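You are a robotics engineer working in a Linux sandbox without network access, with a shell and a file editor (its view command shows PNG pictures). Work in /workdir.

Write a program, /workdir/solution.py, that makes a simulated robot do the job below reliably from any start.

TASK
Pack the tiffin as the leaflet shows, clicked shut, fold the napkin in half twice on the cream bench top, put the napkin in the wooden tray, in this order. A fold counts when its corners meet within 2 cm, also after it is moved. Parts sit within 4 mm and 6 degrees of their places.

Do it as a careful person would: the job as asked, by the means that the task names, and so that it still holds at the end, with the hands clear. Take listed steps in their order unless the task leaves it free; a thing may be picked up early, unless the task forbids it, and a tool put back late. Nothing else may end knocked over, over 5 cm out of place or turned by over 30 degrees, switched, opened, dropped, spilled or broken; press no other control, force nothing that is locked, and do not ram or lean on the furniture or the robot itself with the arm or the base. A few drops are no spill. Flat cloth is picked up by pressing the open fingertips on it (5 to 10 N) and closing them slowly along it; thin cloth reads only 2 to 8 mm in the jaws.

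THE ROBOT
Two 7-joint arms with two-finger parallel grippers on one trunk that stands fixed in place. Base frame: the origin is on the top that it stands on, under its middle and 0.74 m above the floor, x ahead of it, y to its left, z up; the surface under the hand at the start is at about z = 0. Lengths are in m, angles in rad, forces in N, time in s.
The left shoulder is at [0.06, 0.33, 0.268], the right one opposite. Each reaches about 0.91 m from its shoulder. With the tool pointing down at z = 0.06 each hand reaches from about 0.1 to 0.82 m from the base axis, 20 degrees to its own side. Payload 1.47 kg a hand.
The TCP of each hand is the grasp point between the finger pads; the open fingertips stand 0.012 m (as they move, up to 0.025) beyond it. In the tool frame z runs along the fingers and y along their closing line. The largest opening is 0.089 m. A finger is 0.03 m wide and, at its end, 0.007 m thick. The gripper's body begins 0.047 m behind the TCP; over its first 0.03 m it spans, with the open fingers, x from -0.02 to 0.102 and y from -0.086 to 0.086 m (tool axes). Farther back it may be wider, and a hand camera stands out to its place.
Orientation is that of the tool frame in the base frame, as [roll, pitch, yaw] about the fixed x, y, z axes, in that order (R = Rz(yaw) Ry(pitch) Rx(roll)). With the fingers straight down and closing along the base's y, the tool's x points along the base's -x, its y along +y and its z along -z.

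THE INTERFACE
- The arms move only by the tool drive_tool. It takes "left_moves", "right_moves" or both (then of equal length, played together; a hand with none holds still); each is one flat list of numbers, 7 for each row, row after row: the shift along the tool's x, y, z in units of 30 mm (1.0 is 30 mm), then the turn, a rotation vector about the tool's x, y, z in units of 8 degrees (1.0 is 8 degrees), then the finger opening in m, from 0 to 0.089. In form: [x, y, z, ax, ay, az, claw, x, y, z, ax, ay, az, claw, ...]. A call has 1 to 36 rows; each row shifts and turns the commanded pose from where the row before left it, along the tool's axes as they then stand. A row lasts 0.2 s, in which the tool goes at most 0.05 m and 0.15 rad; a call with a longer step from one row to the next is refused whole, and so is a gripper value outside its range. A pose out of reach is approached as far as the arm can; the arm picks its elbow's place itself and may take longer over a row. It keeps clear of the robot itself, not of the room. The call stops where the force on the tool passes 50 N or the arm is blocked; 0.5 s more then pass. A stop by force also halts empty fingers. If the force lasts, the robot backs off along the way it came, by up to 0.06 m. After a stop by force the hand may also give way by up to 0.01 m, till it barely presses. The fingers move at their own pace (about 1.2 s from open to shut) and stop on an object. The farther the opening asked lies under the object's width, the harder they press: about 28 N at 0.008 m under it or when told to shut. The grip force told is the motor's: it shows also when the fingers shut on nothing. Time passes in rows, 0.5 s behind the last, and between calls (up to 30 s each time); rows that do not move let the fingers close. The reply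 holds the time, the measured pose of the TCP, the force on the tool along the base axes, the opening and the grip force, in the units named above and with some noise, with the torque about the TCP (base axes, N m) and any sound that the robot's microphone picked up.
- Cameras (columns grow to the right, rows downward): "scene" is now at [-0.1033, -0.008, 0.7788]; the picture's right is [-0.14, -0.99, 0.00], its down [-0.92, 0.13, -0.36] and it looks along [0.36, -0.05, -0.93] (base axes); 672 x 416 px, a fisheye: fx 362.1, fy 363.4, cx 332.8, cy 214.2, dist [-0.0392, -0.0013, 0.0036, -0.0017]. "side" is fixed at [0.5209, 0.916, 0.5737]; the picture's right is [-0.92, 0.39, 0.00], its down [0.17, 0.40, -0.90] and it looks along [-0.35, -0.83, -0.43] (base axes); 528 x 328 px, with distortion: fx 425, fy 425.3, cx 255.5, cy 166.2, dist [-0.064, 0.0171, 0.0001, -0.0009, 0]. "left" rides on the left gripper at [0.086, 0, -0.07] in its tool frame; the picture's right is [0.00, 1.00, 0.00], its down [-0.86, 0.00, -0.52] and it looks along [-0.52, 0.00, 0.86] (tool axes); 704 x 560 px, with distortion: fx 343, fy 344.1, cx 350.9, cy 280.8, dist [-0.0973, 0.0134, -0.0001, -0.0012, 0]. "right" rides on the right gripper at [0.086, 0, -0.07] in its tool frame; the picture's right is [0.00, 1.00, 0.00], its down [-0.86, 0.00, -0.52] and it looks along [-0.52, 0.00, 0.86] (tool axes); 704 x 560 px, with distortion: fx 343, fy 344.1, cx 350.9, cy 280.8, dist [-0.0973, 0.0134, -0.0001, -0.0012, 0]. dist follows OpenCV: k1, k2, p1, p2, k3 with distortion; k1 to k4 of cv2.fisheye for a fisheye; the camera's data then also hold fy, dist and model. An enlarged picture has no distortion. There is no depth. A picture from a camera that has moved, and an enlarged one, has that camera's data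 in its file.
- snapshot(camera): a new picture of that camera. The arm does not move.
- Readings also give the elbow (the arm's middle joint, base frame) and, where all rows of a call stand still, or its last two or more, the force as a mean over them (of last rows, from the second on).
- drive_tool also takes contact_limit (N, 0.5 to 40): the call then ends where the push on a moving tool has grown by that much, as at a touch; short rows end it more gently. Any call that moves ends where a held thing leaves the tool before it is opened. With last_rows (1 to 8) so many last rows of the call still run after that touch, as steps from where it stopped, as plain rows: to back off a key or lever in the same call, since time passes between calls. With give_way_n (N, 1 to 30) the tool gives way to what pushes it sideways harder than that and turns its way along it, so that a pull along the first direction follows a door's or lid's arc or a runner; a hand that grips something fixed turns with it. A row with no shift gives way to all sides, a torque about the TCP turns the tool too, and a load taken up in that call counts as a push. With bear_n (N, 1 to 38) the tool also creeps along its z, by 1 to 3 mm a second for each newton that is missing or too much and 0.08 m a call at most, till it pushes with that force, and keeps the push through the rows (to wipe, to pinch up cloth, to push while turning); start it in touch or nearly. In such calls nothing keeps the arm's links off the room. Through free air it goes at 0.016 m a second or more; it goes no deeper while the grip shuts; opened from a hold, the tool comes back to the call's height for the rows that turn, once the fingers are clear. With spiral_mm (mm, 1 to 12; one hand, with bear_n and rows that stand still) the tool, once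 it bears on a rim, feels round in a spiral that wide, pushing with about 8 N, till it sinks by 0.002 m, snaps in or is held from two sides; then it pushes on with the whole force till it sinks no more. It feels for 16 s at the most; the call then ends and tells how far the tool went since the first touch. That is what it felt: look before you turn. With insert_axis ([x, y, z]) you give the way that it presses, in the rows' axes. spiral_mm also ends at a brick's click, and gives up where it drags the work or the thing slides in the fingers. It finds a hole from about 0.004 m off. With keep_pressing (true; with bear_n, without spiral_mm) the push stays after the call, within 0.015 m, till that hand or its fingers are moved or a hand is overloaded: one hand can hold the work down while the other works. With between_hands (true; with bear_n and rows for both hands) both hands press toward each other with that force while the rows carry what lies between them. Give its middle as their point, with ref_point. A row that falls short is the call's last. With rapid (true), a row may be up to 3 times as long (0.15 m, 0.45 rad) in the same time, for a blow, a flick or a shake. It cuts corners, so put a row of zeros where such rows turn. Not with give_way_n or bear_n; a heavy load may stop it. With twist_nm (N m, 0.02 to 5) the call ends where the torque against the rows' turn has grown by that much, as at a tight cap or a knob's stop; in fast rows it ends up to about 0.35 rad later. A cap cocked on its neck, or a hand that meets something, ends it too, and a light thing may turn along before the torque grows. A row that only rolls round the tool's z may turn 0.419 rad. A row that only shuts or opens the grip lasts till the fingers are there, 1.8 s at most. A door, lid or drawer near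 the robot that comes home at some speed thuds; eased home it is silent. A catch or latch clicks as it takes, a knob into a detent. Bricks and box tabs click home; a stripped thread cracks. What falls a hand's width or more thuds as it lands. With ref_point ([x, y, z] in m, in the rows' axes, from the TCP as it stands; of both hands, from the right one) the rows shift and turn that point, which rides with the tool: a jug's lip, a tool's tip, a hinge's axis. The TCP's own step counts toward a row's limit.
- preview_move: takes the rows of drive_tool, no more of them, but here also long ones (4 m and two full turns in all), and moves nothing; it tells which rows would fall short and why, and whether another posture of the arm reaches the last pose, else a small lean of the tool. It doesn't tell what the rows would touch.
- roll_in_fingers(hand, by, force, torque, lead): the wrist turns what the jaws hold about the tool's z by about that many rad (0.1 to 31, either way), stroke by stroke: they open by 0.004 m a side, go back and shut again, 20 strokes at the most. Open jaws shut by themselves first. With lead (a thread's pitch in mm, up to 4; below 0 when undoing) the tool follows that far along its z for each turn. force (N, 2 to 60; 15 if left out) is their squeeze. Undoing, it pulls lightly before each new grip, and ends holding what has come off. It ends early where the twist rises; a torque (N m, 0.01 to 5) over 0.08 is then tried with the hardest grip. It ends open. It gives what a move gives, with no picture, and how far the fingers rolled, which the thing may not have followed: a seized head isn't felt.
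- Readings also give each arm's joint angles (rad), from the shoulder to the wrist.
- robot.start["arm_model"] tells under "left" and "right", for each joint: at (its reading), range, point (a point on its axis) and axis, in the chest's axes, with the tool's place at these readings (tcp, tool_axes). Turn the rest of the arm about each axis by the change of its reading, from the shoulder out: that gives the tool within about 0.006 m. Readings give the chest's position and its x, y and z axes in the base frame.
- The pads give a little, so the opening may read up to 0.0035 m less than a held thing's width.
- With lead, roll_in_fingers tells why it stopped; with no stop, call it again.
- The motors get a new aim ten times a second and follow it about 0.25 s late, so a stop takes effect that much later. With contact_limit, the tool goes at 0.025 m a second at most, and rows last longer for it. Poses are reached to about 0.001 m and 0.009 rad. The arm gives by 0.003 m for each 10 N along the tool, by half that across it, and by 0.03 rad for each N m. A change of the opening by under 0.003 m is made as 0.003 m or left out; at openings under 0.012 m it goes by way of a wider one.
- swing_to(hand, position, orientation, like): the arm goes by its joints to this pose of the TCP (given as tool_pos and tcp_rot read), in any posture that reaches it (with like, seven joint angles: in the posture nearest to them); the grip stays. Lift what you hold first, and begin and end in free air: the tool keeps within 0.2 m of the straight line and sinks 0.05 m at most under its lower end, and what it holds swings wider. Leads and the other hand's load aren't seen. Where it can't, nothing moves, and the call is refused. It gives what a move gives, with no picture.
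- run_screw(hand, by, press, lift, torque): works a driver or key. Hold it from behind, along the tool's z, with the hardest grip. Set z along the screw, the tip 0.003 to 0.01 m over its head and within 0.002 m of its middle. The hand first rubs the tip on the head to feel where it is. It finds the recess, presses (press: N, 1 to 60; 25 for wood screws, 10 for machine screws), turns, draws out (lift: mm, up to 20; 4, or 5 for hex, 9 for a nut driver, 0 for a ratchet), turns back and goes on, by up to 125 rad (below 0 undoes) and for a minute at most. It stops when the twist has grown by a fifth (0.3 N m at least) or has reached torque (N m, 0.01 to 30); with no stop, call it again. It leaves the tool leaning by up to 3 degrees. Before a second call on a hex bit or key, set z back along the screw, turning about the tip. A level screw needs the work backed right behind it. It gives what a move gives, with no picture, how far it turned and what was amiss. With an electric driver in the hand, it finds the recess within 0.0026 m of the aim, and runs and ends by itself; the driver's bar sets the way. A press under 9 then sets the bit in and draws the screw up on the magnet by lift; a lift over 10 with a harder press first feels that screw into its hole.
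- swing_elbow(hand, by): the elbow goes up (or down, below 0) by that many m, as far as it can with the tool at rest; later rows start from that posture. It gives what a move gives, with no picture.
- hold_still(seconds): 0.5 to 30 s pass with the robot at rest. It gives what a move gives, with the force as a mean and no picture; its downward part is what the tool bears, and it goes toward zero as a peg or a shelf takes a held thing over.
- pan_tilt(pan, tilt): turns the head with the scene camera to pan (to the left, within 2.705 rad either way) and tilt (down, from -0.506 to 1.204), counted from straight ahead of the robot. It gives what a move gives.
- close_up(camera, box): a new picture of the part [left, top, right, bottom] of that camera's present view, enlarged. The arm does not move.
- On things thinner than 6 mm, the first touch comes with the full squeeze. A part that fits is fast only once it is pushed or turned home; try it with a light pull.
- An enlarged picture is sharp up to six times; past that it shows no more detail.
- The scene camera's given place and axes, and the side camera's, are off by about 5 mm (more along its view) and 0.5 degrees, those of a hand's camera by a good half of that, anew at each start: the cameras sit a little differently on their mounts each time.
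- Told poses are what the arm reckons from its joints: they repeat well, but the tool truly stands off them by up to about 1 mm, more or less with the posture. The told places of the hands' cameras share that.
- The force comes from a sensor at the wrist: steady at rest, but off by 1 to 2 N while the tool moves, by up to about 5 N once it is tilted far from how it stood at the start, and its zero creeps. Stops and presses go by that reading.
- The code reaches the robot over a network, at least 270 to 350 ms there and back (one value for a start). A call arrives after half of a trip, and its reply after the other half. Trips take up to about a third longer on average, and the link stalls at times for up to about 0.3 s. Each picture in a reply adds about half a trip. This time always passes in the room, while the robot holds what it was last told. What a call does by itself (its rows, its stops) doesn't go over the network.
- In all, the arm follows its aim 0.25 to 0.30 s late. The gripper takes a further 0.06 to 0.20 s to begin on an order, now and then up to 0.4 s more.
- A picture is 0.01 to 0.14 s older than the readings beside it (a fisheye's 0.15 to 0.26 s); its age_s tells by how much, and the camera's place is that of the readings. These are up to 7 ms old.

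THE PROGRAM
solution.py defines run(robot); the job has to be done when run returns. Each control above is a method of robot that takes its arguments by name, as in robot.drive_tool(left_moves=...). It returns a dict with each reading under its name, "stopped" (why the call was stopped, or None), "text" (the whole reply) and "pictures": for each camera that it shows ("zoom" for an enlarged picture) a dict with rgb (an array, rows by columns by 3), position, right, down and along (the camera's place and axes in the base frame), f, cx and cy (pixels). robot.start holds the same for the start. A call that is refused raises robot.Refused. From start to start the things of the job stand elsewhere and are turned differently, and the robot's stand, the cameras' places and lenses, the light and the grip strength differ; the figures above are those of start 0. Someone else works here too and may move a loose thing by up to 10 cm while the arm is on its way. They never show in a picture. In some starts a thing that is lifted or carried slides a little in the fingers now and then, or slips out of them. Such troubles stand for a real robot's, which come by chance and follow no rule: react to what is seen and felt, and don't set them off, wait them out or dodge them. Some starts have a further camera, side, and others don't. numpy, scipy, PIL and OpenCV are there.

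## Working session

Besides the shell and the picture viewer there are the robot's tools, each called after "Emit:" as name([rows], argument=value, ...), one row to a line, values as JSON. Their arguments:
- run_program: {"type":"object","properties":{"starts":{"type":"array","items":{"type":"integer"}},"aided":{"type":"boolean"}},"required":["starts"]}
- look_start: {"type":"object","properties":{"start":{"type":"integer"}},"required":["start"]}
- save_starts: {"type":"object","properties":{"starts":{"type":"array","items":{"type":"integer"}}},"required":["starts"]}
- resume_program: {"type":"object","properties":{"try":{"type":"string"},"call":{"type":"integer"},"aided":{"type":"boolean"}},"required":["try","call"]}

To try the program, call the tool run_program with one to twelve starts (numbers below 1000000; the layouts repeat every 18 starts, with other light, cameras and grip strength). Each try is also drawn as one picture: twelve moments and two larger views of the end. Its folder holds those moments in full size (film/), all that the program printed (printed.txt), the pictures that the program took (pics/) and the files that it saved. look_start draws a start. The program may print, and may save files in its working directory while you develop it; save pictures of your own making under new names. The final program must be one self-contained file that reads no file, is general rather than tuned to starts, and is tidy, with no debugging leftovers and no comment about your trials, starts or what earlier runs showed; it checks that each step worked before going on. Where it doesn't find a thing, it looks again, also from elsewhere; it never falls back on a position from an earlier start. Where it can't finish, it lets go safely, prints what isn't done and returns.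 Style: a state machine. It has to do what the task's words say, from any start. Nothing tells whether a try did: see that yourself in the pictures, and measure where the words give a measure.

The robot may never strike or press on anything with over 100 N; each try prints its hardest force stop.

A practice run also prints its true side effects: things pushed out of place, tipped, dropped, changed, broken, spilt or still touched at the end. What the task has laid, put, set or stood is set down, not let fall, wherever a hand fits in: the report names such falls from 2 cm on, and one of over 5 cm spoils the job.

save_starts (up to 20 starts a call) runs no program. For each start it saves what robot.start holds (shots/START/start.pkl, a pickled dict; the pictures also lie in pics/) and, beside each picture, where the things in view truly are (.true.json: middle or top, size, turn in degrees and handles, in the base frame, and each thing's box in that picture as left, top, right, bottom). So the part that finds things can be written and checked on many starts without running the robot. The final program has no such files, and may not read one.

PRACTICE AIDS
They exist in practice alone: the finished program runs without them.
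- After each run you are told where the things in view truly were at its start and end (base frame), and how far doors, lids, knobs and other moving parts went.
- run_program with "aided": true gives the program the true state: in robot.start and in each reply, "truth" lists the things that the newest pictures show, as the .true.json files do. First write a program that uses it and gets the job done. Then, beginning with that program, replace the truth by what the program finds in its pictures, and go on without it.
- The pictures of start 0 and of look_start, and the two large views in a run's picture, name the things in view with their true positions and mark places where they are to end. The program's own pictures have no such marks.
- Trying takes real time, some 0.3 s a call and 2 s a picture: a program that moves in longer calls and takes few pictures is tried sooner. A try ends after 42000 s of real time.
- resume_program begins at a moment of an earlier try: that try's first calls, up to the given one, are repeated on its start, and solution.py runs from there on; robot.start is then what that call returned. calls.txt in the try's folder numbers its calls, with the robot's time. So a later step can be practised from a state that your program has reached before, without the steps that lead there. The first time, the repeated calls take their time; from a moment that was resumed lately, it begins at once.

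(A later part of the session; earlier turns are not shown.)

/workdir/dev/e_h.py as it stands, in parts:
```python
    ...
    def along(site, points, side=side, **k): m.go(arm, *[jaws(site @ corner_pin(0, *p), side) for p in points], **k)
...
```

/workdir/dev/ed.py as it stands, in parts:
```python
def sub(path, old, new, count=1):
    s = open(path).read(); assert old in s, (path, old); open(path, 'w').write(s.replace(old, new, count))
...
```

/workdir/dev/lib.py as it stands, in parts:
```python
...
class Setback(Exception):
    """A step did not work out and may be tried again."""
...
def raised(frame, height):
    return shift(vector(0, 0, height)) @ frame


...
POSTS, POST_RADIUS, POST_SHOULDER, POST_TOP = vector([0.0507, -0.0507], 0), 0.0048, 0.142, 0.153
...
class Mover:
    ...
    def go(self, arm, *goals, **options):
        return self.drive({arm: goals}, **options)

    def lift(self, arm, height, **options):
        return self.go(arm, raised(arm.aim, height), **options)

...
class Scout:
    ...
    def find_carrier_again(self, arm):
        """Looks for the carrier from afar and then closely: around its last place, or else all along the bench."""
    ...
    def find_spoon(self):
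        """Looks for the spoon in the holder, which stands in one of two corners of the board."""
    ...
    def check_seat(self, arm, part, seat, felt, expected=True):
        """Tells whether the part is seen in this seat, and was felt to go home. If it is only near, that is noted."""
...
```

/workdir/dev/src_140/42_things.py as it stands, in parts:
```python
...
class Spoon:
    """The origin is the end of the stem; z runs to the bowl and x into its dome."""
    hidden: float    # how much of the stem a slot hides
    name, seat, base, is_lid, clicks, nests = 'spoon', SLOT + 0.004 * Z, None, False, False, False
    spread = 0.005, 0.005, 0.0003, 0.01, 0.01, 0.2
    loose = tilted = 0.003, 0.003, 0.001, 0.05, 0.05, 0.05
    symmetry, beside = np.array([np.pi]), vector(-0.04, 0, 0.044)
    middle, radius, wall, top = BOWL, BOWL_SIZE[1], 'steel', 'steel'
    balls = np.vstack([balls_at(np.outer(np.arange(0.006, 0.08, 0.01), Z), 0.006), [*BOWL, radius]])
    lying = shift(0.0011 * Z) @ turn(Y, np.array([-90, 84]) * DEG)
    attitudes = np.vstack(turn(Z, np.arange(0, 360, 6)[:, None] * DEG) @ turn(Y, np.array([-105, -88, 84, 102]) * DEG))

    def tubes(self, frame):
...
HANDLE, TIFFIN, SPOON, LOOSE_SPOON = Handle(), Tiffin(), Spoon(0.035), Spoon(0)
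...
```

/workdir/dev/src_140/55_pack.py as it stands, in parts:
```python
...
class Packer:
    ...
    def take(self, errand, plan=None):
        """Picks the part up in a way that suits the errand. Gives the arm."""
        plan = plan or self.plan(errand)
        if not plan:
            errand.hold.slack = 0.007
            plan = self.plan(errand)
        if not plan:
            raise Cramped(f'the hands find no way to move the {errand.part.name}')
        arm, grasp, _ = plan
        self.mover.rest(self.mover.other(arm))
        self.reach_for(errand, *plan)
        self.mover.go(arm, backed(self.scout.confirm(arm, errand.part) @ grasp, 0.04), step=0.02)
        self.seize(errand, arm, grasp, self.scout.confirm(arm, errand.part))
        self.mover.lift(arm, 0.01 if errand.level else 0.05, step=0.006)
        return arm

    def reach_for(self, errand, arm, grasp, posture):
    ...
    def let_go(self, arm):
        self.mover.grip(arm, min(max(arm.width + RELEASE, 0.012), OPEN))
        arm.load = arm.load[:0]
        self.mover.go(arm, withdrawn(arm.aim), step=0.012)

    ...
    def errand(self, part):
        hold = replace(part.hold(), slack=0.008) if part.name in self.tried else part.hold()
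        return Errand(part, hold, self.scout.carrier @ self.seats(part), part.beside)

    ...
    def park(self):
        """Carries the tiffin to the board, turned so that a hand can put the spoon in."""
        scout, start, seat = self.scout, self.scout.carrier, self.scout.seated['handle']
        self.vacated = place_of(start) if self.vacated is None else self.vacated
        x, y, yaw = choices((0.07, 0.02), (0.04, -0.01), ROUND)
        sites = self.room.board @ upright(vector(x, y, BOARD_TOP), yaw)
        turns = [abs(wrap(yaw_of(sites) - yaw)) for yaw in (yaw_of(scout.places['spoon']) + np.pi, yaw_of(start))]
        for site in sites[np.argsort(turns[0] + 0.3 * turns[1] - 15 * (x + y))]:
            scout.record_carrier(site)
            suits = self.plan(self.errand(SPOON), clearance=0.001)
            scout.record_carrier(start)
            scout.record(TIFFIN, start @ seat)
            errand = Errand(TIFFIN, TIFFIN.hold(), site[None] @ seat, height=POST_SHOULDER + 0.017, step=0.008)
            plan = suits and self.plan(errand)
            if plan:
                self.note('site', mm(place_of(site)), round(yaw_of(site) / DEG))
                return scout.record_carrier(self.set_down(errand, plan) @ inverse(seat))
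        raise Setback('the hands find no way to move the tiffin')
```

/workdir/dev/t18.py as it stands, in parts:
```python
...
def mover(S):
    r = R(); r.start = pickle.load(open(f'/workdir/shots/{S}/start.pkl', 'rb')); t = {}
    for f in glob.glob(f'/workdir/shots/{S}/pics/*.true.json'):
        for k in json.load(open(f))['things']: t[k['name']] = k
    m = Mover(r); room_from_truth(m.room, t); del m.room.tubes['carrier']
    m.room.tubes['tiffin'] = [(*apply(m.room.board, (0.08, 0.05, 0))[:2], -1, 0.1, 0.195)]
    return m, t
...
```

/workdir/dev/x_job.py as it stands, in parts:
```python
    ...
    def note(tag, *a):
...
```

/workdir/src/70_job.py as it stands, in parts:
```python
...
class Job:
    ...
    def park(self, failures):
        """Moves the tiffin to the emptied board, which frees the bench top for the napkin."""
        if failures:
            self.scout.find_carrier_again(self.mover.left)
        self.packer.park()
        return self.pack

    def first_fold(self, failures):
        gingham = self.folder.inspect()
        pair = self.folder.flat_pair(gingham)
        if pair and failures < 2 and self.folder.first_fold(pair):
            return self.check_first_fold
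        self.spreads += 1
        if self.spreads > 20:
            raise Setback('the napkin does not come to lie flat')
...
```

```bash
cd /workdir; cat > /tmp/e.py <<'E'
from ed import *
sub('src/42_things.py','spread = 0.005, 0.005, 0.0003, 0.01, 0.01, 0.2','spread = 0.005, 0.005, 0.0003, 0.01, 0.01, 0.01')
P='src/55_pack.py'
sub(P,"""        self.mover.lift(arm, 0.01 if errand.level else 0.05, step=0.006)
        return arm
""","""        if errand.part is SPOON:
            self.draw_spoon(arm)
        else:
            self.mover.lift(arm, 0.01 if errand.level else 0.05, step=0.006)
        return arm

    def draw_spoon(self, arm):
        \"\"\"Draws the spoon out of its holder, and leaves it there if the board comes along.\"\"\"
        start, idle = arm.aim, arm.force[2]
        for height in 0.007, 0.016:
            self.mover.go(arm, raised(start, height), step=0.004)
            self.note('drawn', round(arm.force[2] - idle, 1))
            if arm.force[2] < idle - 5:
                self.mover.go(arm, start, step=0.003)
                self.let_go(arm)
                self.scout.find_spoon()
                raise Setback('the spoon sticks in its holder')
        self.mover.go(arm, raised(start, 0.05), step=0.006)
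""")
sub(P,'height=POST_SHOULDER + 0.017','height=POST_SHOULDER + 0.026')
J='src/70_job.py'
sub(J,"""        self.packer.park()
        return self.pack
""","""        self.packer.park()
        return self.check_park

    def check_park(self, failures):
        if failures:
            self.scout.find_carrier_again(self.mover.left)
        if not self.scout.check_seat(self.mover.left, HANDLE, self.scout.seated['handle'], True):
            raise Setback('the tiffin does not stand as it was packed')
        return self.pack
""")
E
PYTHONPATH=dev python3 /tmp/e.py; grep -h -B1 "seat handle" runs/1[23]*/log.txt | grep -v "^--" | sed 's/.*check .*) \([0-9.-]*\)$/c\1/; s/.*seat handle[^(]*(\([0-9.]*\), \([0-9.]*\)).*true/\1,\2/' | sed 's/ \[.*//' | tr '\n' ' ' | cut -c1-1300; cat dev/x_job.py | grep -c note; cat dev/final.py | head -30
```

```text
c0.55 0.89,0.73 c0.61 0.96,1.0 c0.54 0.91,1.0 c0.56 0.94,1.0 c0.53 0.93,0.55 c0.51 0.97,1.0 c0.51 0.95,1.0 c0.53 0.94,1.0 c0.52 0.91,1.0 c0.56 0.9,1.0 c0.54 0.92,0.6 c0.49 0.96,1.0 c0.57 0.93,0.82 c0.55 0.94,1.0 c0.59 0.94,0.64 c0.55 0.94,0.64 c0.56 0.92,1.0 c0.53 0.93,1.0 c0.53 0.88,1.0 c0.53 0.92,1.0 c0.6 0.93,0.79 c0.59 0.93,1.0 c0.57 0.92,0.75 c0.61 0.97,1.0 c0.51 0.92,1.0 c0.55 0.94,1.0 c0.55 0.95,0.64 c0.52 0.92,1.0 c0.59 0.91,0.6 c0.5 0.92,0.78 c0.49 0.93,1.0 c0.59 0.96,1.0 c0.56 0.86,1.0 c0.57 0.92,1.0 c0.55 0.97,1.0 c0.62 0.93,0.51 c0.53 0.9,1.0 c0.56 0.93,1.0 c0.43 0.91,1.0 c0.52 0.92,1.0 c0.52 0.92,0.69 c0.55 0.91,1.0 c0.52 0.93,1.0 c0.63 0.95,1.0 c0.54 0.94,0.79 c0.64 0.92,0.6 c0.52 0.91,1.0 c0.52 0.95,1.0 c0.48 0.92,1.0 c0.57 0.94,1.0 c0.59 0.92,0.6 c0.37 0.92,1.0 c0.51 0.92,1.0 
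2
# src without the notes -> solution.py
import ast, glob, re
lines = [l for p in sorted(glob.glob('/workdir/src/*.py')) for l in open(p).read().splitlines()]
keep = [l for l in lines if not re.match(r'\s*(self\.note\(|off = lambda|self\.last = )', l)]
text = '\n'.join(keep) + '\n'
assert 'note' not in text.replace('noted', '') and 'mm(' not in text, [l for l in keep if 'note' in l or 'mm(' in l]
open('/workdir/solution.py', 'w').write(text)
for f in ast.walk(ast.parse(text)):
    if isinstance(f, ast.FunctionDef):
        names = [n for n in ast.walk(f) if isinstance(n, ast.Name)]
        unused = ({n.id for n in names if isinstance(n.ctx, ast.Store)} | {a.arg for a in f.args.args}) - {n.id for n in names if isinstance(n.ctx, ast.Load)} - {'_', 'self', 'failures', 'eye'}
        if unused: print('unused in', f.name, unused)
print(len(keep), 'lines; long:', [l for l in keep if len(l) > 120])
```

```bash
cd /workdir; python3 dev/final.py; python3 dev/names.py u; sed -n 1,60p src/10_base.py; grep -v "self.note(" src/60_napkin.py
```

```text
unused in settled {'views'}
3011 lines; long: []
unused: []
"""Packs the tiffin, folds the napkin twice and puts it in the tray.

Every thing is found in the robot's own pictures by fitting a model of its
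outline. Arm moves are planned against a model of the robot and of what was
seen. The job is a state machine; each state checks its result before the
next one starts. Lengths are in m, angles in rad, poses are 4 x 4 matrices.
"""
from contextlib import contextmanager, suppress
from dataclasses import dataclass, replace
from functools import cached_property, partial
from itertools import compress, islice, product

import cv2
import numpy as np
from scipy.spatial import KDTree
from scipy.spatial.transform import Rotation

DEG = np.pi / 180
X, Y, Z = np.eye(3)


class Setback(Exception):
    """A step did not work out and may be tried again."""


class FellShort(Setback):
    """An arm did not get to where it was sent."""


class Cramped(Setback):
    """There is no room to do it where the things stand."""


class Slipped(Setback):
    """The held thing is no longer in the fingers."""


# ---------------------------------------------------------------- geometry
# These functions take single values or whole arrays of them.

def norm(vectors):
    return np.sqrt(np.einsum('...i,...i', vectors, vectors))


def unit(vectors):
    return vectors / (norm(vectors)[..., None] + 1e-12)


def vector(x, y, z=0.0):
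    return np.stack(np.broadcast_arrays(x, y, z), -1).astype(float)


def towards(yaw):
    return vector(np.cos(yaw), np.sin(yaw))


def heading(direction):
    return np.arctan2(direction[..., 1], direction[..., 0])




# ------------------------------------------------------ folding the napkin
# Both hands lift the cloth by a line across it and trail it down onto the bench: near a hem to spread
# it, and in the middle to fold it. A hem's frame lies in its middle, with x across the cloth. A pin is
# the place between the fingertips, with x out toward the hem. Ways are rows of (across, height, roll).

CORNERS = upright((0, -SIDE / 2), 0), upright((0, SIDE / 2), -np.pi / 2)
MIDLINE = upright((SIDE / 4, 0), np.pi / 2)    # of the napkin folded once, from its hem
SIDES = (-1, -1), (1, 1), (1, -1)    # where the hands' cameras may be
HALF, NIP, SPREAD_DEPTH, FOLD_DEPTH = 0.128, 0.032, 0.048, 0.15
FULL_SHEET = SIDE - SPREAD_DEPTH - 0.012    # a spread napkin that is shorter has a hem tucked under
STRIP_HALF, STRIP_NIP = 0.054, 0.062
SPLAYS = np.array([(0.2, 0.2), (0.1, 0.3), (0.3, 0.1), (0, 0.4), (0.4, 0), (0.3, 0.3)])
TIP_DEPTH, TIP_NIP = 0.028, 0.042
HANG = -0.06, 0.3
SPREAD = [HANG, (-0.06, 0.26), (0.215, 0.05)]
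FIRST_FOLD = [(-0.02, 0.2), (0.02, 0.15), (-0.125, 0.03), (-0.148, 0.008)]
LAY_BACK = [(-0.02, 0.25), (0.02, 0.2), (-0.17, 0.035), (-0.195, 0.008)]
END_PINCH = -0.0815
FOLD_OVER = [(END_PINCH, 0.015), (END_PINCH + 0.014, 0.04), (-0.025, 0.057), (0.02, 0.057)]
LANDING, TOWARD_HEM = [(0.058, 0.04), (0.0815, 0.012)], 0.001
STROKES, STROKE_ROLL, DRAW_BACK = (0.0415, 0.08), 1 * DEG, 0.06
ALL_ROUND = np.arange(0, 360, 30) * DEG
INTO_TRAY = [((0, -0.025, 0.055), 20 * DEG), ((0.035, 0.02, 0.045), 36 * DEG), ((0.064, 0.06, 0.03), 42 * DEG)]


def pin_on(hem, across, height=0.0, roll=0.0, aside=0.0):
    return hem @ upright(vector(across, aside, height), np.pi) @ turn(Y, roll)


def hem_at(corner, index):
    """The hem that has this as its first or second corner."""
    return raised(corner.pose, -corner.pose[2, 3]) @ inverse(CORNERS[index])


def pin_at(corner, index, depth):
    """Where to pinch the edge that runs off a hem's first or second corner."""
    return pin_on(hem_at(corner, index), depth, aside=(2 * index - 1) * HALF)


def jaws(pin, side, width=0.0, height=0.0, roll=0.0, lag=0.0):
    """The tool pose with the fingertips along the pin's x; with a lag of 1 the inner one is on the pin."""
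    frame = raised(pin, height) @ turn(Y, roll) @ shift(vector(lag * width / 2, 0))
    return by_tips(frame @ pointing(side * np.pi / 2), width)


def eased(arm, pin):
    """The pin leaning toward a far shoulder and away from the other arm's column; level on the bench."""
    point = place_of(pin)
    inward, off = (arm.shoulder - point) * [1, 1, 0], (point - arm.shoulder * [1, -1, 0]) * [1, 1, 0]
    lean = (unit(inward) * np.clip(3 * (norm(inward) - 0.45), 0, 0.6)[..., None]
            + unit(off) * np.clip(3 * (0.24 - norm(off)), 0, 0.25)[..., None])
    return shift(point) @ spin(np.cross(Z, lean) * np.clip(point[..., 2:] / 0.05 - 0.3, 0, 1)) @ turn_of(pin)


def strip_holds(line, along, splays):
    """Each hand's pin and side on the strip: close together and leaning apart, with the cameras outward."""
    return [(pin_on(line, along, aside=end * STRIP_HALF) @ turn(X, end * splay), -end)
            for end, splay in zip((-1, 1), splays)]


def over_strip(line, sense, points, splays, width=0.0, lag=0, roll=0.0):
    """Both arms' ways along the points, which count from the strip's middle in the sense of the fold."""
    poses = [[jaws(*hold, width, height, sense * roll, sense * lag)
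              for hold in strip_holds(line, sense * along, splays)] for along, height in points]
    return [list(way) for way in zip(*poses)]


def chained(*ways):
    return [sum(some, []) for some in zip(*ways)]


def fold_over(line, sense, splays):
    """Both arms' ways through the whole second fold."""
    return chained(over_strip(line, sense, [(END_PINCH, 0.2), (END_PINCH, 0)], splays, STRIP_NIP, 1),
                   over_strip(line, sense, [LANDING[-1], (LANDING[-1][0], 0.05)], splays))


class Folder:
    """Spreads the napkin, folds it and carries it."""

    def __init__(self, mover, eyes):
        self.mover, self.eyes, self.room = mover, eyes, mover.room
        self.middle = self.site = self.sides = self.half = self.laid = None
        self.hem = self.tops = self.sense = self.quarter = None

    # Looking

    def look_down(self, point, radius, distance, height=0.002):
        arm = self.mover.left if point[1] > 0.08 else self.mover.right
        return Gingham(self.eyes.look_at(arm, point * [1, 1, 0], radius, distance), point, radius, height)

    def inspect(self):
        """Looks for the napkin till it lies in the middle of a picture. Gives that."""
        stations = [blend(self.room.tray, self.room.board, share)[:3, 3] for share in (0.35, 0.7, 0, 1)]
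        for _ in range(7):
            if self.middle is None and stations:
                self.middle = stations.pop(0)
            if self.middle is not None:
                gingham, old = self.look_down(self.middle, 0.27, 0.42), self.middle
                cloth = gingham.cloth()
                self.middle = cloth.mean(0) if len(cloth) > 3000 else None
                if self.middle is not None and norm(self.middle - old) < 0.07:
                    return gingham
        raise Setback('the napkin is not to be seen')

    def sight(self, arm, corner, origin):
        """The corner once more, by the stripes of a square that the hand's camera has below it."""
        middle = apply(corner.pose, (*np.add(origin, 0.03), 0))
        seen = Gingham(self.eyes.close_up(arm.name, middle, 0.06), middle, 0.08).face(corner.pose, corner.hems, origin)
        if seen.score < 0.25:
            raise Setback('the napkin no longer lies as it did')
        return seen

    def sheet(self, gingham):
        """The trailing edge and the length of a napkin that has been spread to its full width; else a length of 0."""
        if self.laid is not SPREAD:
            return None, 0
        box, (length, width) = gingham.box(self.site)
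        filled = len(gingham.cloth()) * CELL ** 2 / width
        return box @ shift(-length / 2 * X), length * (abs(width - SIDE) < 0.02 and filled > 0.87 * length)

    def flat_pair(self, gingham):
        """The two corners of a hem, if the napkin lies flat from there to beyond its middle; one may be turned in."""
        pairs, (hem, length) = gingham.pairs(), self.sheet(gingham)
        if 0 < length < FULL_SHEET:
            return None
        for corner, index in product(gingham.corners, (0, 1)):
            if length and apart(corner.pose, hem @ CORNERS[index]) < 0.018:
                first = replace(corner.opposite().following() if index else corner, pose=hem @ CORNERS[0])
                pairs.append((first, first.following()))
        for pair in pairs:
            span = place_of(pair[1].pose - pair[0].pose)
            crease = self.laid is LAY_BACK and pair[0].pose[:3, 0] @ self.site[:3, 0] > 0
            if abs(norm(span) - SIDE + 0.01) < 0.025 and not crease:
                scores = [gingham.face(corner.pose, corner.hems, origin).score for corner, origin in zip(pair, MIDWAY)]
                if min(scores) > 0.45:
                    return pair
        return None

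    def check_strip(self):
        """Sees that the halves lie on each other, and at which end the lower one stands out."""
        gingham = self.look_down(apply(self.hem, SIDE / 4 * X), 0.2, 0.41, 0.003)
        box, size = gingham.box(self.hem)
        self.tops = [gingham.face(box @ shift(-SIDE / 4 * X) @ frame, top.hems)
                     for frame, top in zip(CORNERS, self.tops)]
        first, second = (place_of(top.pose) * [1, 1, 0] for top in self.tops)
        self.hem = upright((first + second) / 2, heading(second - first) - np.pi / 2)
        across, along = np.array([gingham.overhang(self.tops[0]), gingham.overhang(self.tops[1])[::-1]]).T
        width = size[0] - max(across.max(), 0)
        if (min(top.score for top in self.tops) < 0.4 or abs(norm(second - first) - SIDE) > 0.012
                or max(*across, *along) > 0.016 or abs(width - SIDE / 2) > 0.012):
            raise Setback('the corners of the first fold do not meet')
        self.sense = -1 if along[1] > along[0] + 0.004 else 1

    def check_quarter(self, height):
        """Sees that all four corners lie together. Gives the points that the napkin covers."""
        gingham = self.look_down(place_of(self.quarter), 0.15, 0.33, height + 0.004)
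        box, size = gingham.box(self.quarter)
        index = int(self.sense > 0)
        top = gingham.face(box @ inverse(self.quarter_of(MIDLINE)) @ CORNERS[index], self.tops[index].opposite().hems)
        beyond = gingham.overhang(top)[::2 * index - 1]
        x, y, _ = local(box, gingham.cloth())
        crease = np.sort(np.r_[x[abs(y) < 0.025], [0] * 8])[-8]
        self.quarter = upright(place_of(box) * [1, 1, 0], yaw_of(box)) @ shift((crease - SIDE / 4) * X)
        if top.score < 0.2 or beyond.max() > 0.016 or abs(size - np.maximum(beyond, 0) - SIDE / 2).max() > 0.014:
            raise Setback('the corners of the second fold do not meet')
        return gingham.cloth()

    # Planning

    def over_site(self, site, sides, points, half=HALF):
        """Both arms' ways along the points, so far to either side of the site's middle."""
        splay = np.maximum(HALF - half, 0) / 0.15
        return [[jaws(eased(arm, pin_on(site, *point, aside=end * half) @ turn(X, end * splay)), side)
                 for point in points] for arm, end, side in zip(self.mover.arms, (-1, 1), sides)]

    def over_pins(self, pins, sides, heights):
        return [[jaws(eased(arm, raised(pin, height)), side, NIP) for height in heights]
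                for arm, pin, side in zip(self.mover.arms, pins, sides)]

    def roomy_sites(self, outline, yaws, count):
        """Places on the bench at which this outline has room, and how much."""
        x, y, yaw = choices(np.arange(0.14, 0.48, 0.015), self.room.tray[1, 3] + np.arange(0.1, 0.7, 0.015), yaws)
        sites = np.random.default_rng(0).permutation(upright(vector(x, y), yaw))
        sites = sites[self.room.free_top(apply(sites, outline.mean(0))) > 0.075]
        room = np.minimum(self.room.free_top(apply(sites, outline)).min(1), 0.02)
        best = np.argsort(-room, kind='stable')[:count]
        return sites[best], room[best]

    def best_site(self, sides, points):
        """Where to lay the napkin along these points so that the next fold can follow, and the merit of that."""
        length = SIDE - SPREAD_DEPTH if points is SPREAD else points[-1][0] - 0.002
        middle = length / 2 * X
        outline = np.vstack([rectangle(middle, half, SIDE / 2, 12)[:, :3] for half in (abs(length) / 2 + 0.012, 0.03)])
        sites, room = self.roomy_sites(outline, np.arange(-160, -30, 10) * DEG, 700)
        after = [(np.sign(length) * SIDE / 2, height) for height in (0.008, 0.1)]
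        gaps = self.mover.plan_both(self.over_site(sites, sides, [HANG, *points, *after, HANG]), NIP)[0]
        if points is FIRST_FOLD:
            lines = sites @ turn(Z, np.pi) @ MIDLINE
            later = [self.mover.plan_both(fold_over(lines, 1, splays), STRIP_NIP)[0] for splays in SPLAYS]
            gaps = np.minimum(gaps, np.max(later, axis=0))
        awkward = 0.005 * abs(yaw_of(sites) + np.pi / 2) + 0.01 * abs(apply(sites, middle)[:, 1])
        merits = np.where((gaps > 0) & (room > 0), np.minimum(gaps, 0.02) + room + 0.02 - awkward, -1)
        return sites[merits.argmax()], merits.max()

    def quarter_of(self, line):
        """The frame of the napkin folded over at this line, with x toward the thick crease."""
        return line @ upright(self.sense * SIDE / 4 * X, np.pi * (self.sense > 0))

    def reach_for(self, pins, merits, points, ignore=()):
        """Brings both hands over the best of these pairs of pins. Gives its number, or None if none will do."""
        mover, plans = self.mover, []
        for sides in SIDES:
            site, merit = self.best_site(sides, points)
            gaps = mover.plan_both(self.over_pins(pins, sides, [0]), NIP + 0.006, ignore)[0]
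            some = np.argsort(np.where(gaps > 0, -merits - np.minimum(gaps, 0.02), np.inf))[:300]
            ways = chained(self.over_site(site, sides, [HANG]), self.over_pins(pins[:, some], sides, (0.2, 0, 0.2)),
                           self.over_site(site, sides, points[:1], np.minimum(apart(*pins[:, some]) / 2, HALF)),
                           self.over_site(site, sides, points))
            gaps, postures = mover.plan_both(ways, NIP, ignore)
            plans += [(merit + merits[i] + 3 * min(gap, 0.012), i, site, sides, posture)
                      for i, gap, posture in zip(some, gaps, postures) if gap > 0.002 and merit > 0]
        if not plans:
            return None
        _, best, self.site, self.sides, postures = max(plans, key=lambda plan: plan[0])
        self.take_up(self.over_site(self.site, self.sides, [HANG]), postures, NIP)
        self.both(self.over_pins(pins[:, best], self.sides, [0.2, 0.12]))
        return best

    # Moving

    def take_up(self, ways, postures, width):
        """Brings both arms to where their ways begin."""
        mover = self.mover
        mover.rest(mover.left)
        mover.rows({arm: [(arm.aim, width)] * 2 for arm in mover.arms})
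        for i in (1, 0):
            mover.travel(mover.arms[i], ways[i][0], postures[i])
< truncated lines 304-329 >
..., step=0.005, contact_limit=10) and any(apart(arm.pose, *low[arm]) > 0.008 for arm in holds):
            raise Setback('the fingers met something on the way to the napkin')
        mover.rows({arm: [(arm.aim, width)] * 8 for arm in holds}, bear_n=8, keep_pressing=True)
        for _ in range(3):
            with suppress(Slipped):
                mover.rows({arm: closing(arm) for arm in holds}, bear_n=8)
                break
        self.follow({arm: [jaws(*hold, 0, 0.008)] * 3 for arm, hold in holds.items()})
        if min(arm.width for arm in holds) < 0.001:
            raise Setback('the fingers closed on no cloth')

    def release(self, arms):
        """Lets the crease drop out of the fingers."""
        self.mover.rows({arm: [(arm.aim, width) for width in (0.012, 0.016, 0.016, 0.016)] for arm in arms})
        self.follow({arm: [backed(arm.aim, 0.035)] for arm in arms}, step=0.008)
        with suppress(FellShort):
            self.follow({arm: [raised(arm.aim, 0.08)] for arm in arms})

    def move_along(self, points, **options):
        return self.both(self.over_site(self.site, self.sides, points, self.half), **options)

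    def trail(self, pins, points):
        """Pinches the napkin, draws it taut at the first point and lays it down along the others."""
        arms = self.mover.arms
        self.pinch(dict(zip(arms, zip(pins, self.sides))), NIP)
        self.both(self.over_pins(pins, self.sides, [0.2]), step=0.03)
        self.half = min(apart(*pins) / 2, HALF - 0.005)
        self.move_along(points[:1], step=0.03)
        self.half = HALF + 0.015
        self.move_along(points[:1], step=0.001, contact_limit=2.5)
        span = norm(np.subtract(*(apply(arm.pose, finger_length(0) * Z) for arm in arms)))
        self.half = min(span / 2 - 0.002, HALF + 0.003)
        self.move_along(points, step=0.015)
        across, *manner = points[-1]
        across += 0.012 * np.sign(across)
        ways = self.over_site(self.site, self.sides, [(across, *manner)], self.half)
        self.mover.rows({arm: [(arm.aim, 0.012), *[(way[0], NIP)] * 4] for arm, way in zip(arms, ways)})
        self.move_along([(across, 0.1, *manner[1:]), HANG])
        self.middle, self.laid = apply(self.site, across / 2 * X), points

    def let_down(self):
        """Lowers the hands that still hold cloth, and opens them."""
        holding = [arm for arm in self.mover.arms if arm.opening == 0 and not len(arm.load)]
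        for height in (0.03, 0.06, 0.12, 0.2):
            ways = {arm: [raised(arm.aim, min(height - arm.aim[2, 3] + finger_length(0), 0))] for arm in holding}
            gaps = [self.mover.plan(arm, [arm.aim, *way], 0, posture=arm.joints)[0][0] for arm, way in ways.items()]
            if min(gaps, default=0) > 0:
                self.follow(ways, step=0.02)
                break
        for arm in holding:
            self.mover.grip(arm, NIP)

    # The steps

    def draw_clear(self, gingham):
        """Slides the crumpled napkin off whatever it touches. Tells whether there was need to."""
        rim, corners, middle = gingham.rim(0.002), gingham.corners, gingham.cloth().mean(0) * [1, 1, 0]
        yaws, distances = choices(np.arange(0, 360, 20) * DEG, (0, 0.025, 0.04, 0.055))
        steps = shift(towards(yaws) * distances[:, None])
        room = self.room.free_top(apply(steps, rim)).min(1)
        if room[0] > 0.012:
            return False
        start = upright(middle, heading(place_of(corners[0].pose) - middle) if corners else 0) @ shift(0.022 * X)
        merits = np.minimum(room, 0.035) - 0.1 * distances
        self.slide(start, steps @ start, merits, 0.085, np.array([90, -90, 70, -70, 110, -110]) * DEG)
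        return True

    def by_edges(self, pair, depth, points, origins=()):
        """Lifts the napkin so far behind two corners and lays it down. Tells whether the hands had room for it."""
        span = place_of(pair[1].pose - pair[0].pose)
        order = 1 if abs(wrap(heading(span) + 0.3)) < np.pi / 2 else -1
        *leans, inset = choices((0, 0.2, 0.4), (0, 0.2, 0.4), (0, 0.012))
        manners = [shift(vector(0, end * inset)) @ turn(X, end * lean) @ turn(Z, np.pi * (order < 0))
                   for end, lean in zip((-1, 1), leans)]
        pins = np.array([pin_at(corner, i, depth) @ manners[i] for i, corner in enumerate(pair)])[::order]
        best = self.reach_for(pins, -0.03 * sum(leans) - 0.5 * inset, points)
        if best is None:
            return False
        self.tops = [self.sight(*some) for some in zip(self.mover.arms[::order], pair, origins)] or pair
        self.trail([pin_at(corner, i, depth) @ manners[i][best] for i, corner in enumerate(self.tops)][::order], points)
        self.tops = [top.opposite() if order > 0 else top for top in self.tops]
        return True

    def spread(self, gingham):
        """Hangs the napkin from two points at its edge, a little below two corners if it can, and lays it out."""
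        for pair in gingham.pairs():
            if self.by_edges(pair, SPREAD_DEPTH, SPREAD, [(0.016, 0.016)] * 2):
                return
        dice, points, corners = np.random.default_rng(len(gingham.cloth())), gingham.rim(0.02), gingham.corners
        points = points[self.room.free_top(points, ['tray']) > 0.02]
        if not len(points):
            raise Setback('no edge of the napkin lies free')
        ends = dice.choice(points, (2, 150000))
        across = ends[1] - ends[0]
        keep = (norm(across) > 0.11) & (norm(across) < 0.32) & (abs(wrap(heading(across) + 0.5)) < 2)
        ends, across = ends[:, keep], across[keep]
        twists, leans = dice.uniform([[[-0.7]], [[-0.15]]], [[[0.7]], [[0.45]]], (2, 2, len(across)))
        pins = upright(ends, heading(across) + np.pi / 2 + twists) @ turn(X, leans * [[-1], [1]])
        deep = gingham.at(apply(pins, (SPREAD_DEPTH - 0.012) * X), gingham.mask().astype(np.float32))
        merits = np.minimum(norm(across), 0.25) + (0.02 * deep - 0.01 * twists ** 2 - 0.06 * leans ** 2).sum(0)
        for i, some in enumerate(pins):
            ideals = [pin_at(corner, i, SPREAD_DEPTH) for corner in corners]
            misses = [np.hypot(2 * apart(some, ideal), 0.1 * wrap(yaw_of(some) - yaw_of(ideal))) for ideal in ideals]
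            merits -= np.min([np.full_like(merits, 0.2), *misses], axis=0)
        keep = np.argsort(-merits)[:2500]
        best = self.reach_for(pins[:, keep], merits[keep], SPREAD) if len(keep) else None
        if best is None:
            raise Setback('the hands find no room to take the napkin')
        self.trail(pins[:, keep[best]], SPREAD)

    def lay_back(self, gingham):
        """Turns a spread napkin back by a hem that got tucked under, which opens the other. Tells whether it did."""
        hem, length = self.sheet(gingham)
        if length < FOLD_DEPTH + 0.04:
            return False
        return self.by_edges([Corner(hem @ frame, HEMS[0], 0) for frame in CORNERS], length - FOLD_DEPTH, LAY_BACK)

    def first_fold(self, pair):
        """Lifts the napkin by the middles of two edges and lays it down. Tells whether the hands had room for it."""
        if not self.by_edges(pair, FOLD_DEPTH, FIRST_FOLD, MIDWAY):
            return False
        self.hem = self.site @ turn(Z, np.pi)
        return True

    def line_by(self, arm, index):
        """The strip's middle line, by the stripes at one of its ends as this hand sees them."""
        corner = Corner(self.hem @ CORNERS[index], self.tops[index].hems, 1)
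        origin = (0.088 if arm is self.mover.left else 0.001), 0.001
        return hem_at(self.sight(arm, corner, origin[::1 - 2 * index]), index) @ MIDLINE

    def second_fold(self):
        """Pinches both layers at the end where the lower one stands out, and lays that end on the other."""
        mover, line, sense = self.mover, self.hem @ MIDLINE, self.sense
        gaps, postures = mover.plan_both(fold_over(line, sense, SPLAYS.T), STRIP_NIP)
        best = best_of(gaps, np.minimum(gaps, 0.008) - 0.02 * SPLAYS.max(1), 'there is no room for the second fold')
        splays = SPLAYS[best]
        self.take_up(fold_over(line, sense, splays), postures[best], STRIP_NIP)
        self.both(over_strip(line, sense, [(END_PINCH, 0.08)], splays, STRIP_NIP, 1))
        holds = {arm: strip_holds(self.line_by(arm, int(sense < 0)), sense * END_PINCH, splays)[i]
                 for i, arm in enumerate(mover.arms)}
        self.pinch(holds, STRIP_NIP, lag=sense)
        self.both(over_strip(line, sense, FOLD_OVER, splays), step=0.01)
        line = self.line_by(mover.right, int(sense > 0))
        self.both(over_strip(line @ shift(TOWARD_HEM * Y), sense, LANDING, splays), step=0.01)
        mover.rows({arm: [(arm.aim, width) for width in (0.012, 0.02, 0.03, 0.04, 0.04)] for arm in mover.arms})
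        self.both([[raised(arm.aim, 0.03)] for arm in mover.arms], step=0.01)
        self.quarter = self.quarter_of(line @ shift(-sense * DRAW_BACK * X))
        self.middle = place_of(self.quarter)
        self.stroke(line, splays, STROKES[0], DRAW_BACK)
        self.stroke(line, splays, STROKES[1] - DRAW_BACK, 0)
        self.both([[raised(arm.aim, 0.07)] for arm in mover.arms])

    def stroke(self, line, splays, along, back):
        """Draws the napkin back and holds it with one finger of each hand, while the other smooths out the hem."""
        mover, over = self.mover, partial(over_strip, line, self.sense, splays=splays, lag=-1, roll=STROKE_ROLL)
        stages = [(along - some, 0) for some in np.arange(0, back + 0.001, 0.006)]
        stages += [(along - back, width) for width in (0, 0.012, *np.linspace(0.012, OPEN, 20), OPEN)]
        ways = chained(*[over([(at, 0)], width=width) for at, width in stages])
        mover.rows({arm: [(arm.aim, 0)] * 2 for arm in mover.arms})
        self.both(over([(along, 0.035), (along, 0.009)]), step=0.015)
        mover.rows({arm: [(arm.aim, 0)] * 8 for arm in mover.arms}, bear_n=4, keep_pressing=True)
        mover.rows({arm: [(shift(place_of(goal - way[0])) @ arm.aim, width) for goal, (_, width) in zip(way, stages)]
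                    for arm, way in zip(mover.arms, ways)}, bear_n=4, keep_pressing=True)
        self.both([[raised(arm.aim, 0.03)] for arm in mover.arms], step=0.015)

    def slide(self, start, goals, merits, width, yaws):
        """Presses on the napkin and slides it to the best of these places, turning it where there is most room."""
        mover, stops = self.mover, np.linspace(place_of(start), place_of(goals), 6)
        pivots = stops[self.room.free_top(stops).argmax(0), range(len(goals))]
        which, yaws = choices(range(len(goals)), yaws)
        swing = wrap(yaw_of(goals[which]) - yaw_of(start))
        turning = [upright(pivots[which], yaw_of(start) + share * swing) for share in (0, 0.5, 1)]
        frames = [raised(start, 0.1), start, *turning, goals[which], raised(goals[which], 0.1)]
        way = [by_tips(raised(frame, 0.003) @ pointing(yaws), width) for frame in frames]
        choice = mover.choose(way, width, merits[which], favour=0)
        if not choice:
            raise Setback('there is no way to slide the napkin')
        arm, best, posture = choice
        above, down, *onward, _ = (frames[best] for frames in way)
        mover.rest(mover.other(arm))
        mover.grip(arm, width)
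        mover.travel(arm, above, posture)
        mover.go(arm, raised(down, 0.03), raised(down, 0.008), step=0.018)
        mover.rows({arm: [(arm.aim, width)] * 10}, bear_n=4, keep_pressing=True)
        self.middle = place_of(goals[which[best]])
        level = [raised(goal, arm.aim[2, 3] - goal[2, 3]) for goal in onward]
        mover.go(arm, *level, step=0.012, bear_n=4, keep_pressing=True)
        mover.lift(arm, 0.1)
        return which[best]

    def tip_of(self, quarter):
        """The frame of the folded napkin's closed corner, with x pointing out of it."""
        return quarter @ upright((SIDE / 4, self.sense * SIDE / 4), self.sense * np.pi / 4)

    def to_tray(self, quarter, tray, depth, side, lean, splay):
        """The pin at the closed corner, and the hand's way from there over the rim to the tray's far corner."""
        pin = self.tip_of(quarter) @ shift(-depth * X) @ turn(X, splay)
        way = [jaws(pin, side, TIP_NIP, height, lag=1) for height in (0.1, 0)]
        way += [jaws(shift(out * pin[..., :3, 0]) @ pin, side, 0, height, lean * out / 0.1)
                for out, height in ((0, 0.008), (0.04, 0.045), (0.1, 0.055))]
        way += [jaws(tray @ upright((x, self.sense * y, z), self.sense * yaw) @ turn(X, splay), side, roll=lean)
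                for (x, y, z), yaw in INTO_TRAY]
        return pin, way + [backed(way[-1], 0.035)]

    def face_tray(self):
        """Slides the folded napkin beside the tray, closed corner first. Gives the tray, as seen from there."""
        sides, distances, asides, yaws = choices(np.arange(4) * np.pi / 2, (0.162, 0.177),
                                                 (-0.045, -0.02, 0.005, 0.03), (10, -5))
        trays = self.room.tray @ turn(Z, sides)
        beside = upright(vector(-distances, self.sense * asides), self.sense * yaws * DEG)
        goals = trays @ beside @ inverse(self.tip_of(np.eye(4)))
        outline = rectangle(0 * Z, SIDE / 4, SIDE / 4, 12)[:, :3]
        room = np.minimum(self.room.free_top(apply(goals, outline)).min(1), 0.015)
        start = raised(self.quarter, -self.quarter[2, 3])
        merits = 3 * room - 0.1 * distances - 0.1 * asides + 0.0002 * yaws - 0.05 * apart(goals, start)
        best = self.slide(start, goals, merits, 0.05, ALL_ROUND)
        self.quarter = goals[best]
        return trays[best]

    def stow(self, tray, depth):
        """Sweeps the closed corner, where all layers meet, into the fingers and trails the napkin into the tray."""
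        mover = self.mover
        sides, leans, splays = choices((1, -1), (0.3, 0.15, 0, -0.2), (0, 0.1, -0.1, 0.2, -0.2, 0.3, -0.3))
        pins, way = self.to_tray(self.quarter, tray, depth, sides, leans, splays)
        choice = mover.choose(way, TIP_NIP, 0.05 * leans - 0.4 * abs(splays), clearance=0.004, favour=0)
        if not choice:
            raise Setback('there is no way to the tray')
        arm, best, posture = choice
        mover.rest(mover.other(arm))
        mover.grip(arm, TIP_NIP)
        mover.travel(arm, way[0][best], posture)
        self.pinch({arm: (pins[best], sides[best])}, TIP_NIP, 2 * DEG, 1)
        self.middle, self.quarter = place_of(tray), tray
        self.follow({arm: [some[best] for some in way[3:-1]]}, step=0.012)
        self.release([arm])

    def centre(self, tray):
        """Slides the napkin to the middle of the tray that it lies in."""
        tray = tray @ turn(Z, np.round(yaw_of(inverse(tray) @ self.quarter) / (np.pi / 2)) * np.pi / 2)
        start = raised(self.quarter, TRAY_FLOOR - self.quarter[2, 3])
        self.slide(start, raised(tray[None], TRAY_FLOOR), np.zeros(1), 0.05, ALL_ROUND)
        self.quarter = tray
```

```bash
cd /workdir; grep -n "#\|\"\"\"" src/10_base.py src/20_see.py src/25_shapes.py src/40_find.py src/45_gingham.py | cut -d: -f3- | sed 's/^ *//' | cut -c1-150 | tail -n +8; grep -n "open(\|import \|print(" solution.py
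```

```text
# These functions take single values or whole arrays of them.
"""Fingers down, camera on the yaw side; with pitch the fingers lean to that side."""
"""How far the fingertips stand beyond the TCP at this opening."""
"""The tool pose that has the middle of its fingertips in this frame."""
# ------------------------------------------------------------------ seeing
"""A picture, its camera, and the parts of the robot that may be in the way."""
"""The edge field, blurred by about so many pixels."""
"""Shifts and turns the camera on its carrier."""
"""Pixels for a metre at this point."""
"""The picture redrawn on a grid of points, and where it really shows them."""
"""Cosine and sine of twice each pixel's edge direction, fading where the edge is within the grain."""
"""Row and column of the highest local maxima."""
"""For each point of a level grid, how well edges run round it at these radii."""
"""Likely middles of level, concentric circles."""
"""Poses on the grid at which the values look most like pattern(x, y), with their scores."""
# Outlines are rows of a point, the line's direction there and a weight. A shape
# is a function that gives the outline as seen from an eye, in the thing's own frame.
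"""The outer contour of a box."""
"""A cylinder along z: the edge of the end that faces the eye, the near half of the other, and its flanks."""
"""The outline without what an upright cylinder hides."""
"""A shape at a pose; spread tells how far each of its shifts and turns may be off."""
"""Points in the base frame, the picture's directions across the lines there, and weights."""
"""How well the outline lies on edges of the pictures, up to 1, for each shift."""
"""Sightings like this one, turned by up to so much either way."""
"""Shifts the sighting level, to where its outline fits best."""
"""For each pixel, how far across its line the likeliest edge lies, and how distinct that is."""
"""Moves the sightings onto the edges of the pictures. Given a mount, that is fitted too and returned."""
# ------------------------------------------------------ the things' shapes
# Hue (middle and spread, degrees), then the ranges of saturation and brightness, beside the bench's white.
"""The sheet's edges and its printed frame; the origin is the middle of its foot, x runs behind it."""
"""The carrier, with tins up to this height. These have some play, and so they count less."""
# ---------------------------------------------------------- finding things
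"""Slides each guess to where it fits, refines the likeliest, and gives the best with its merit."""
"""A grid, and on it 1 where the picture has this colour, 0 where not and 0.4 where it shows nothing."""
"""The share of a thing's patches, given in its own frame for each eye, that shows the right colour."""
"""The board or the tray: a rectangle of one colour."""
"""Likely middles of a roundish thing of the part's size and colours, at any height."""
"""A part that may lie anyhow, though not sunk into the ground or into other things."""
# ------------------------------------------------------- seeing the napkin
MIDWAY = (0.115, 0.001), (0.001, 0.115)    # squares halfway along the edges that run off a hem's two corners
"""1 on narrow bands that are redder than what lies around them, else 0, whatever the shade."""
"""The napkin's corner, lying in the quarter of positive x and y: stripes 1, white and bench below 0."""
"""A corner of the napkin: its hems run along the pose's x and y; hems tells the colour of each."""
"""The next corner along this one's y, were the napkin flat."""
"""Whether the other one can be the next corner along this one's y."""
"""The napkin's stripes as seen from above."""
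"""The points that the napkin covers."""
"""Points all round the napkin, so far inside its outline."""
"""The smallest rectangle around the napkin, turned about like this frame: its pose and its size."""
"""The pose near this one at which the weighted points gather the most, and that sum."""
"""The corner that fits best near this pose. Its score is 1 for a flat corner on a bare top."""
"""The top layer's corner near this pose, by a square of its stripes alone; scored by the least flat patch."""
"""How far the lower layers stand out beyond the two hems of this corner."""
"""The corners that can be the two ends of a hem."""
"""The corners that lie flat and free, the clearest first."""
8:from contextlib import contextmanager, suppress
9:from dataclasses import dataclass, replace
10:from functools import cached_property, partial
11:from itertools import compress, islice, product
13:import cv2
14:import numpy as np
15:from scipy.spatial import KDTree
16:from scipy.spatial.transform import Rotation
2997:                print(f'{state.__name__}: {setback}')
3006:        print('Not done: ' + ', '.join(self.to_do) if self.to_do else 'Done.')
```

```bash
cd /workdir; python3 dev/final.py; python3 -c "import solution"; cp solution.py dev/final_143.py; rm -rf dev/src_143; cp -r src dev/src_143; df -h /workdir | tail -1
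```

```text
unused in settled {'views'}
3011 lines; long: []
/dev/vda        252G   10G   72G  13% /
```

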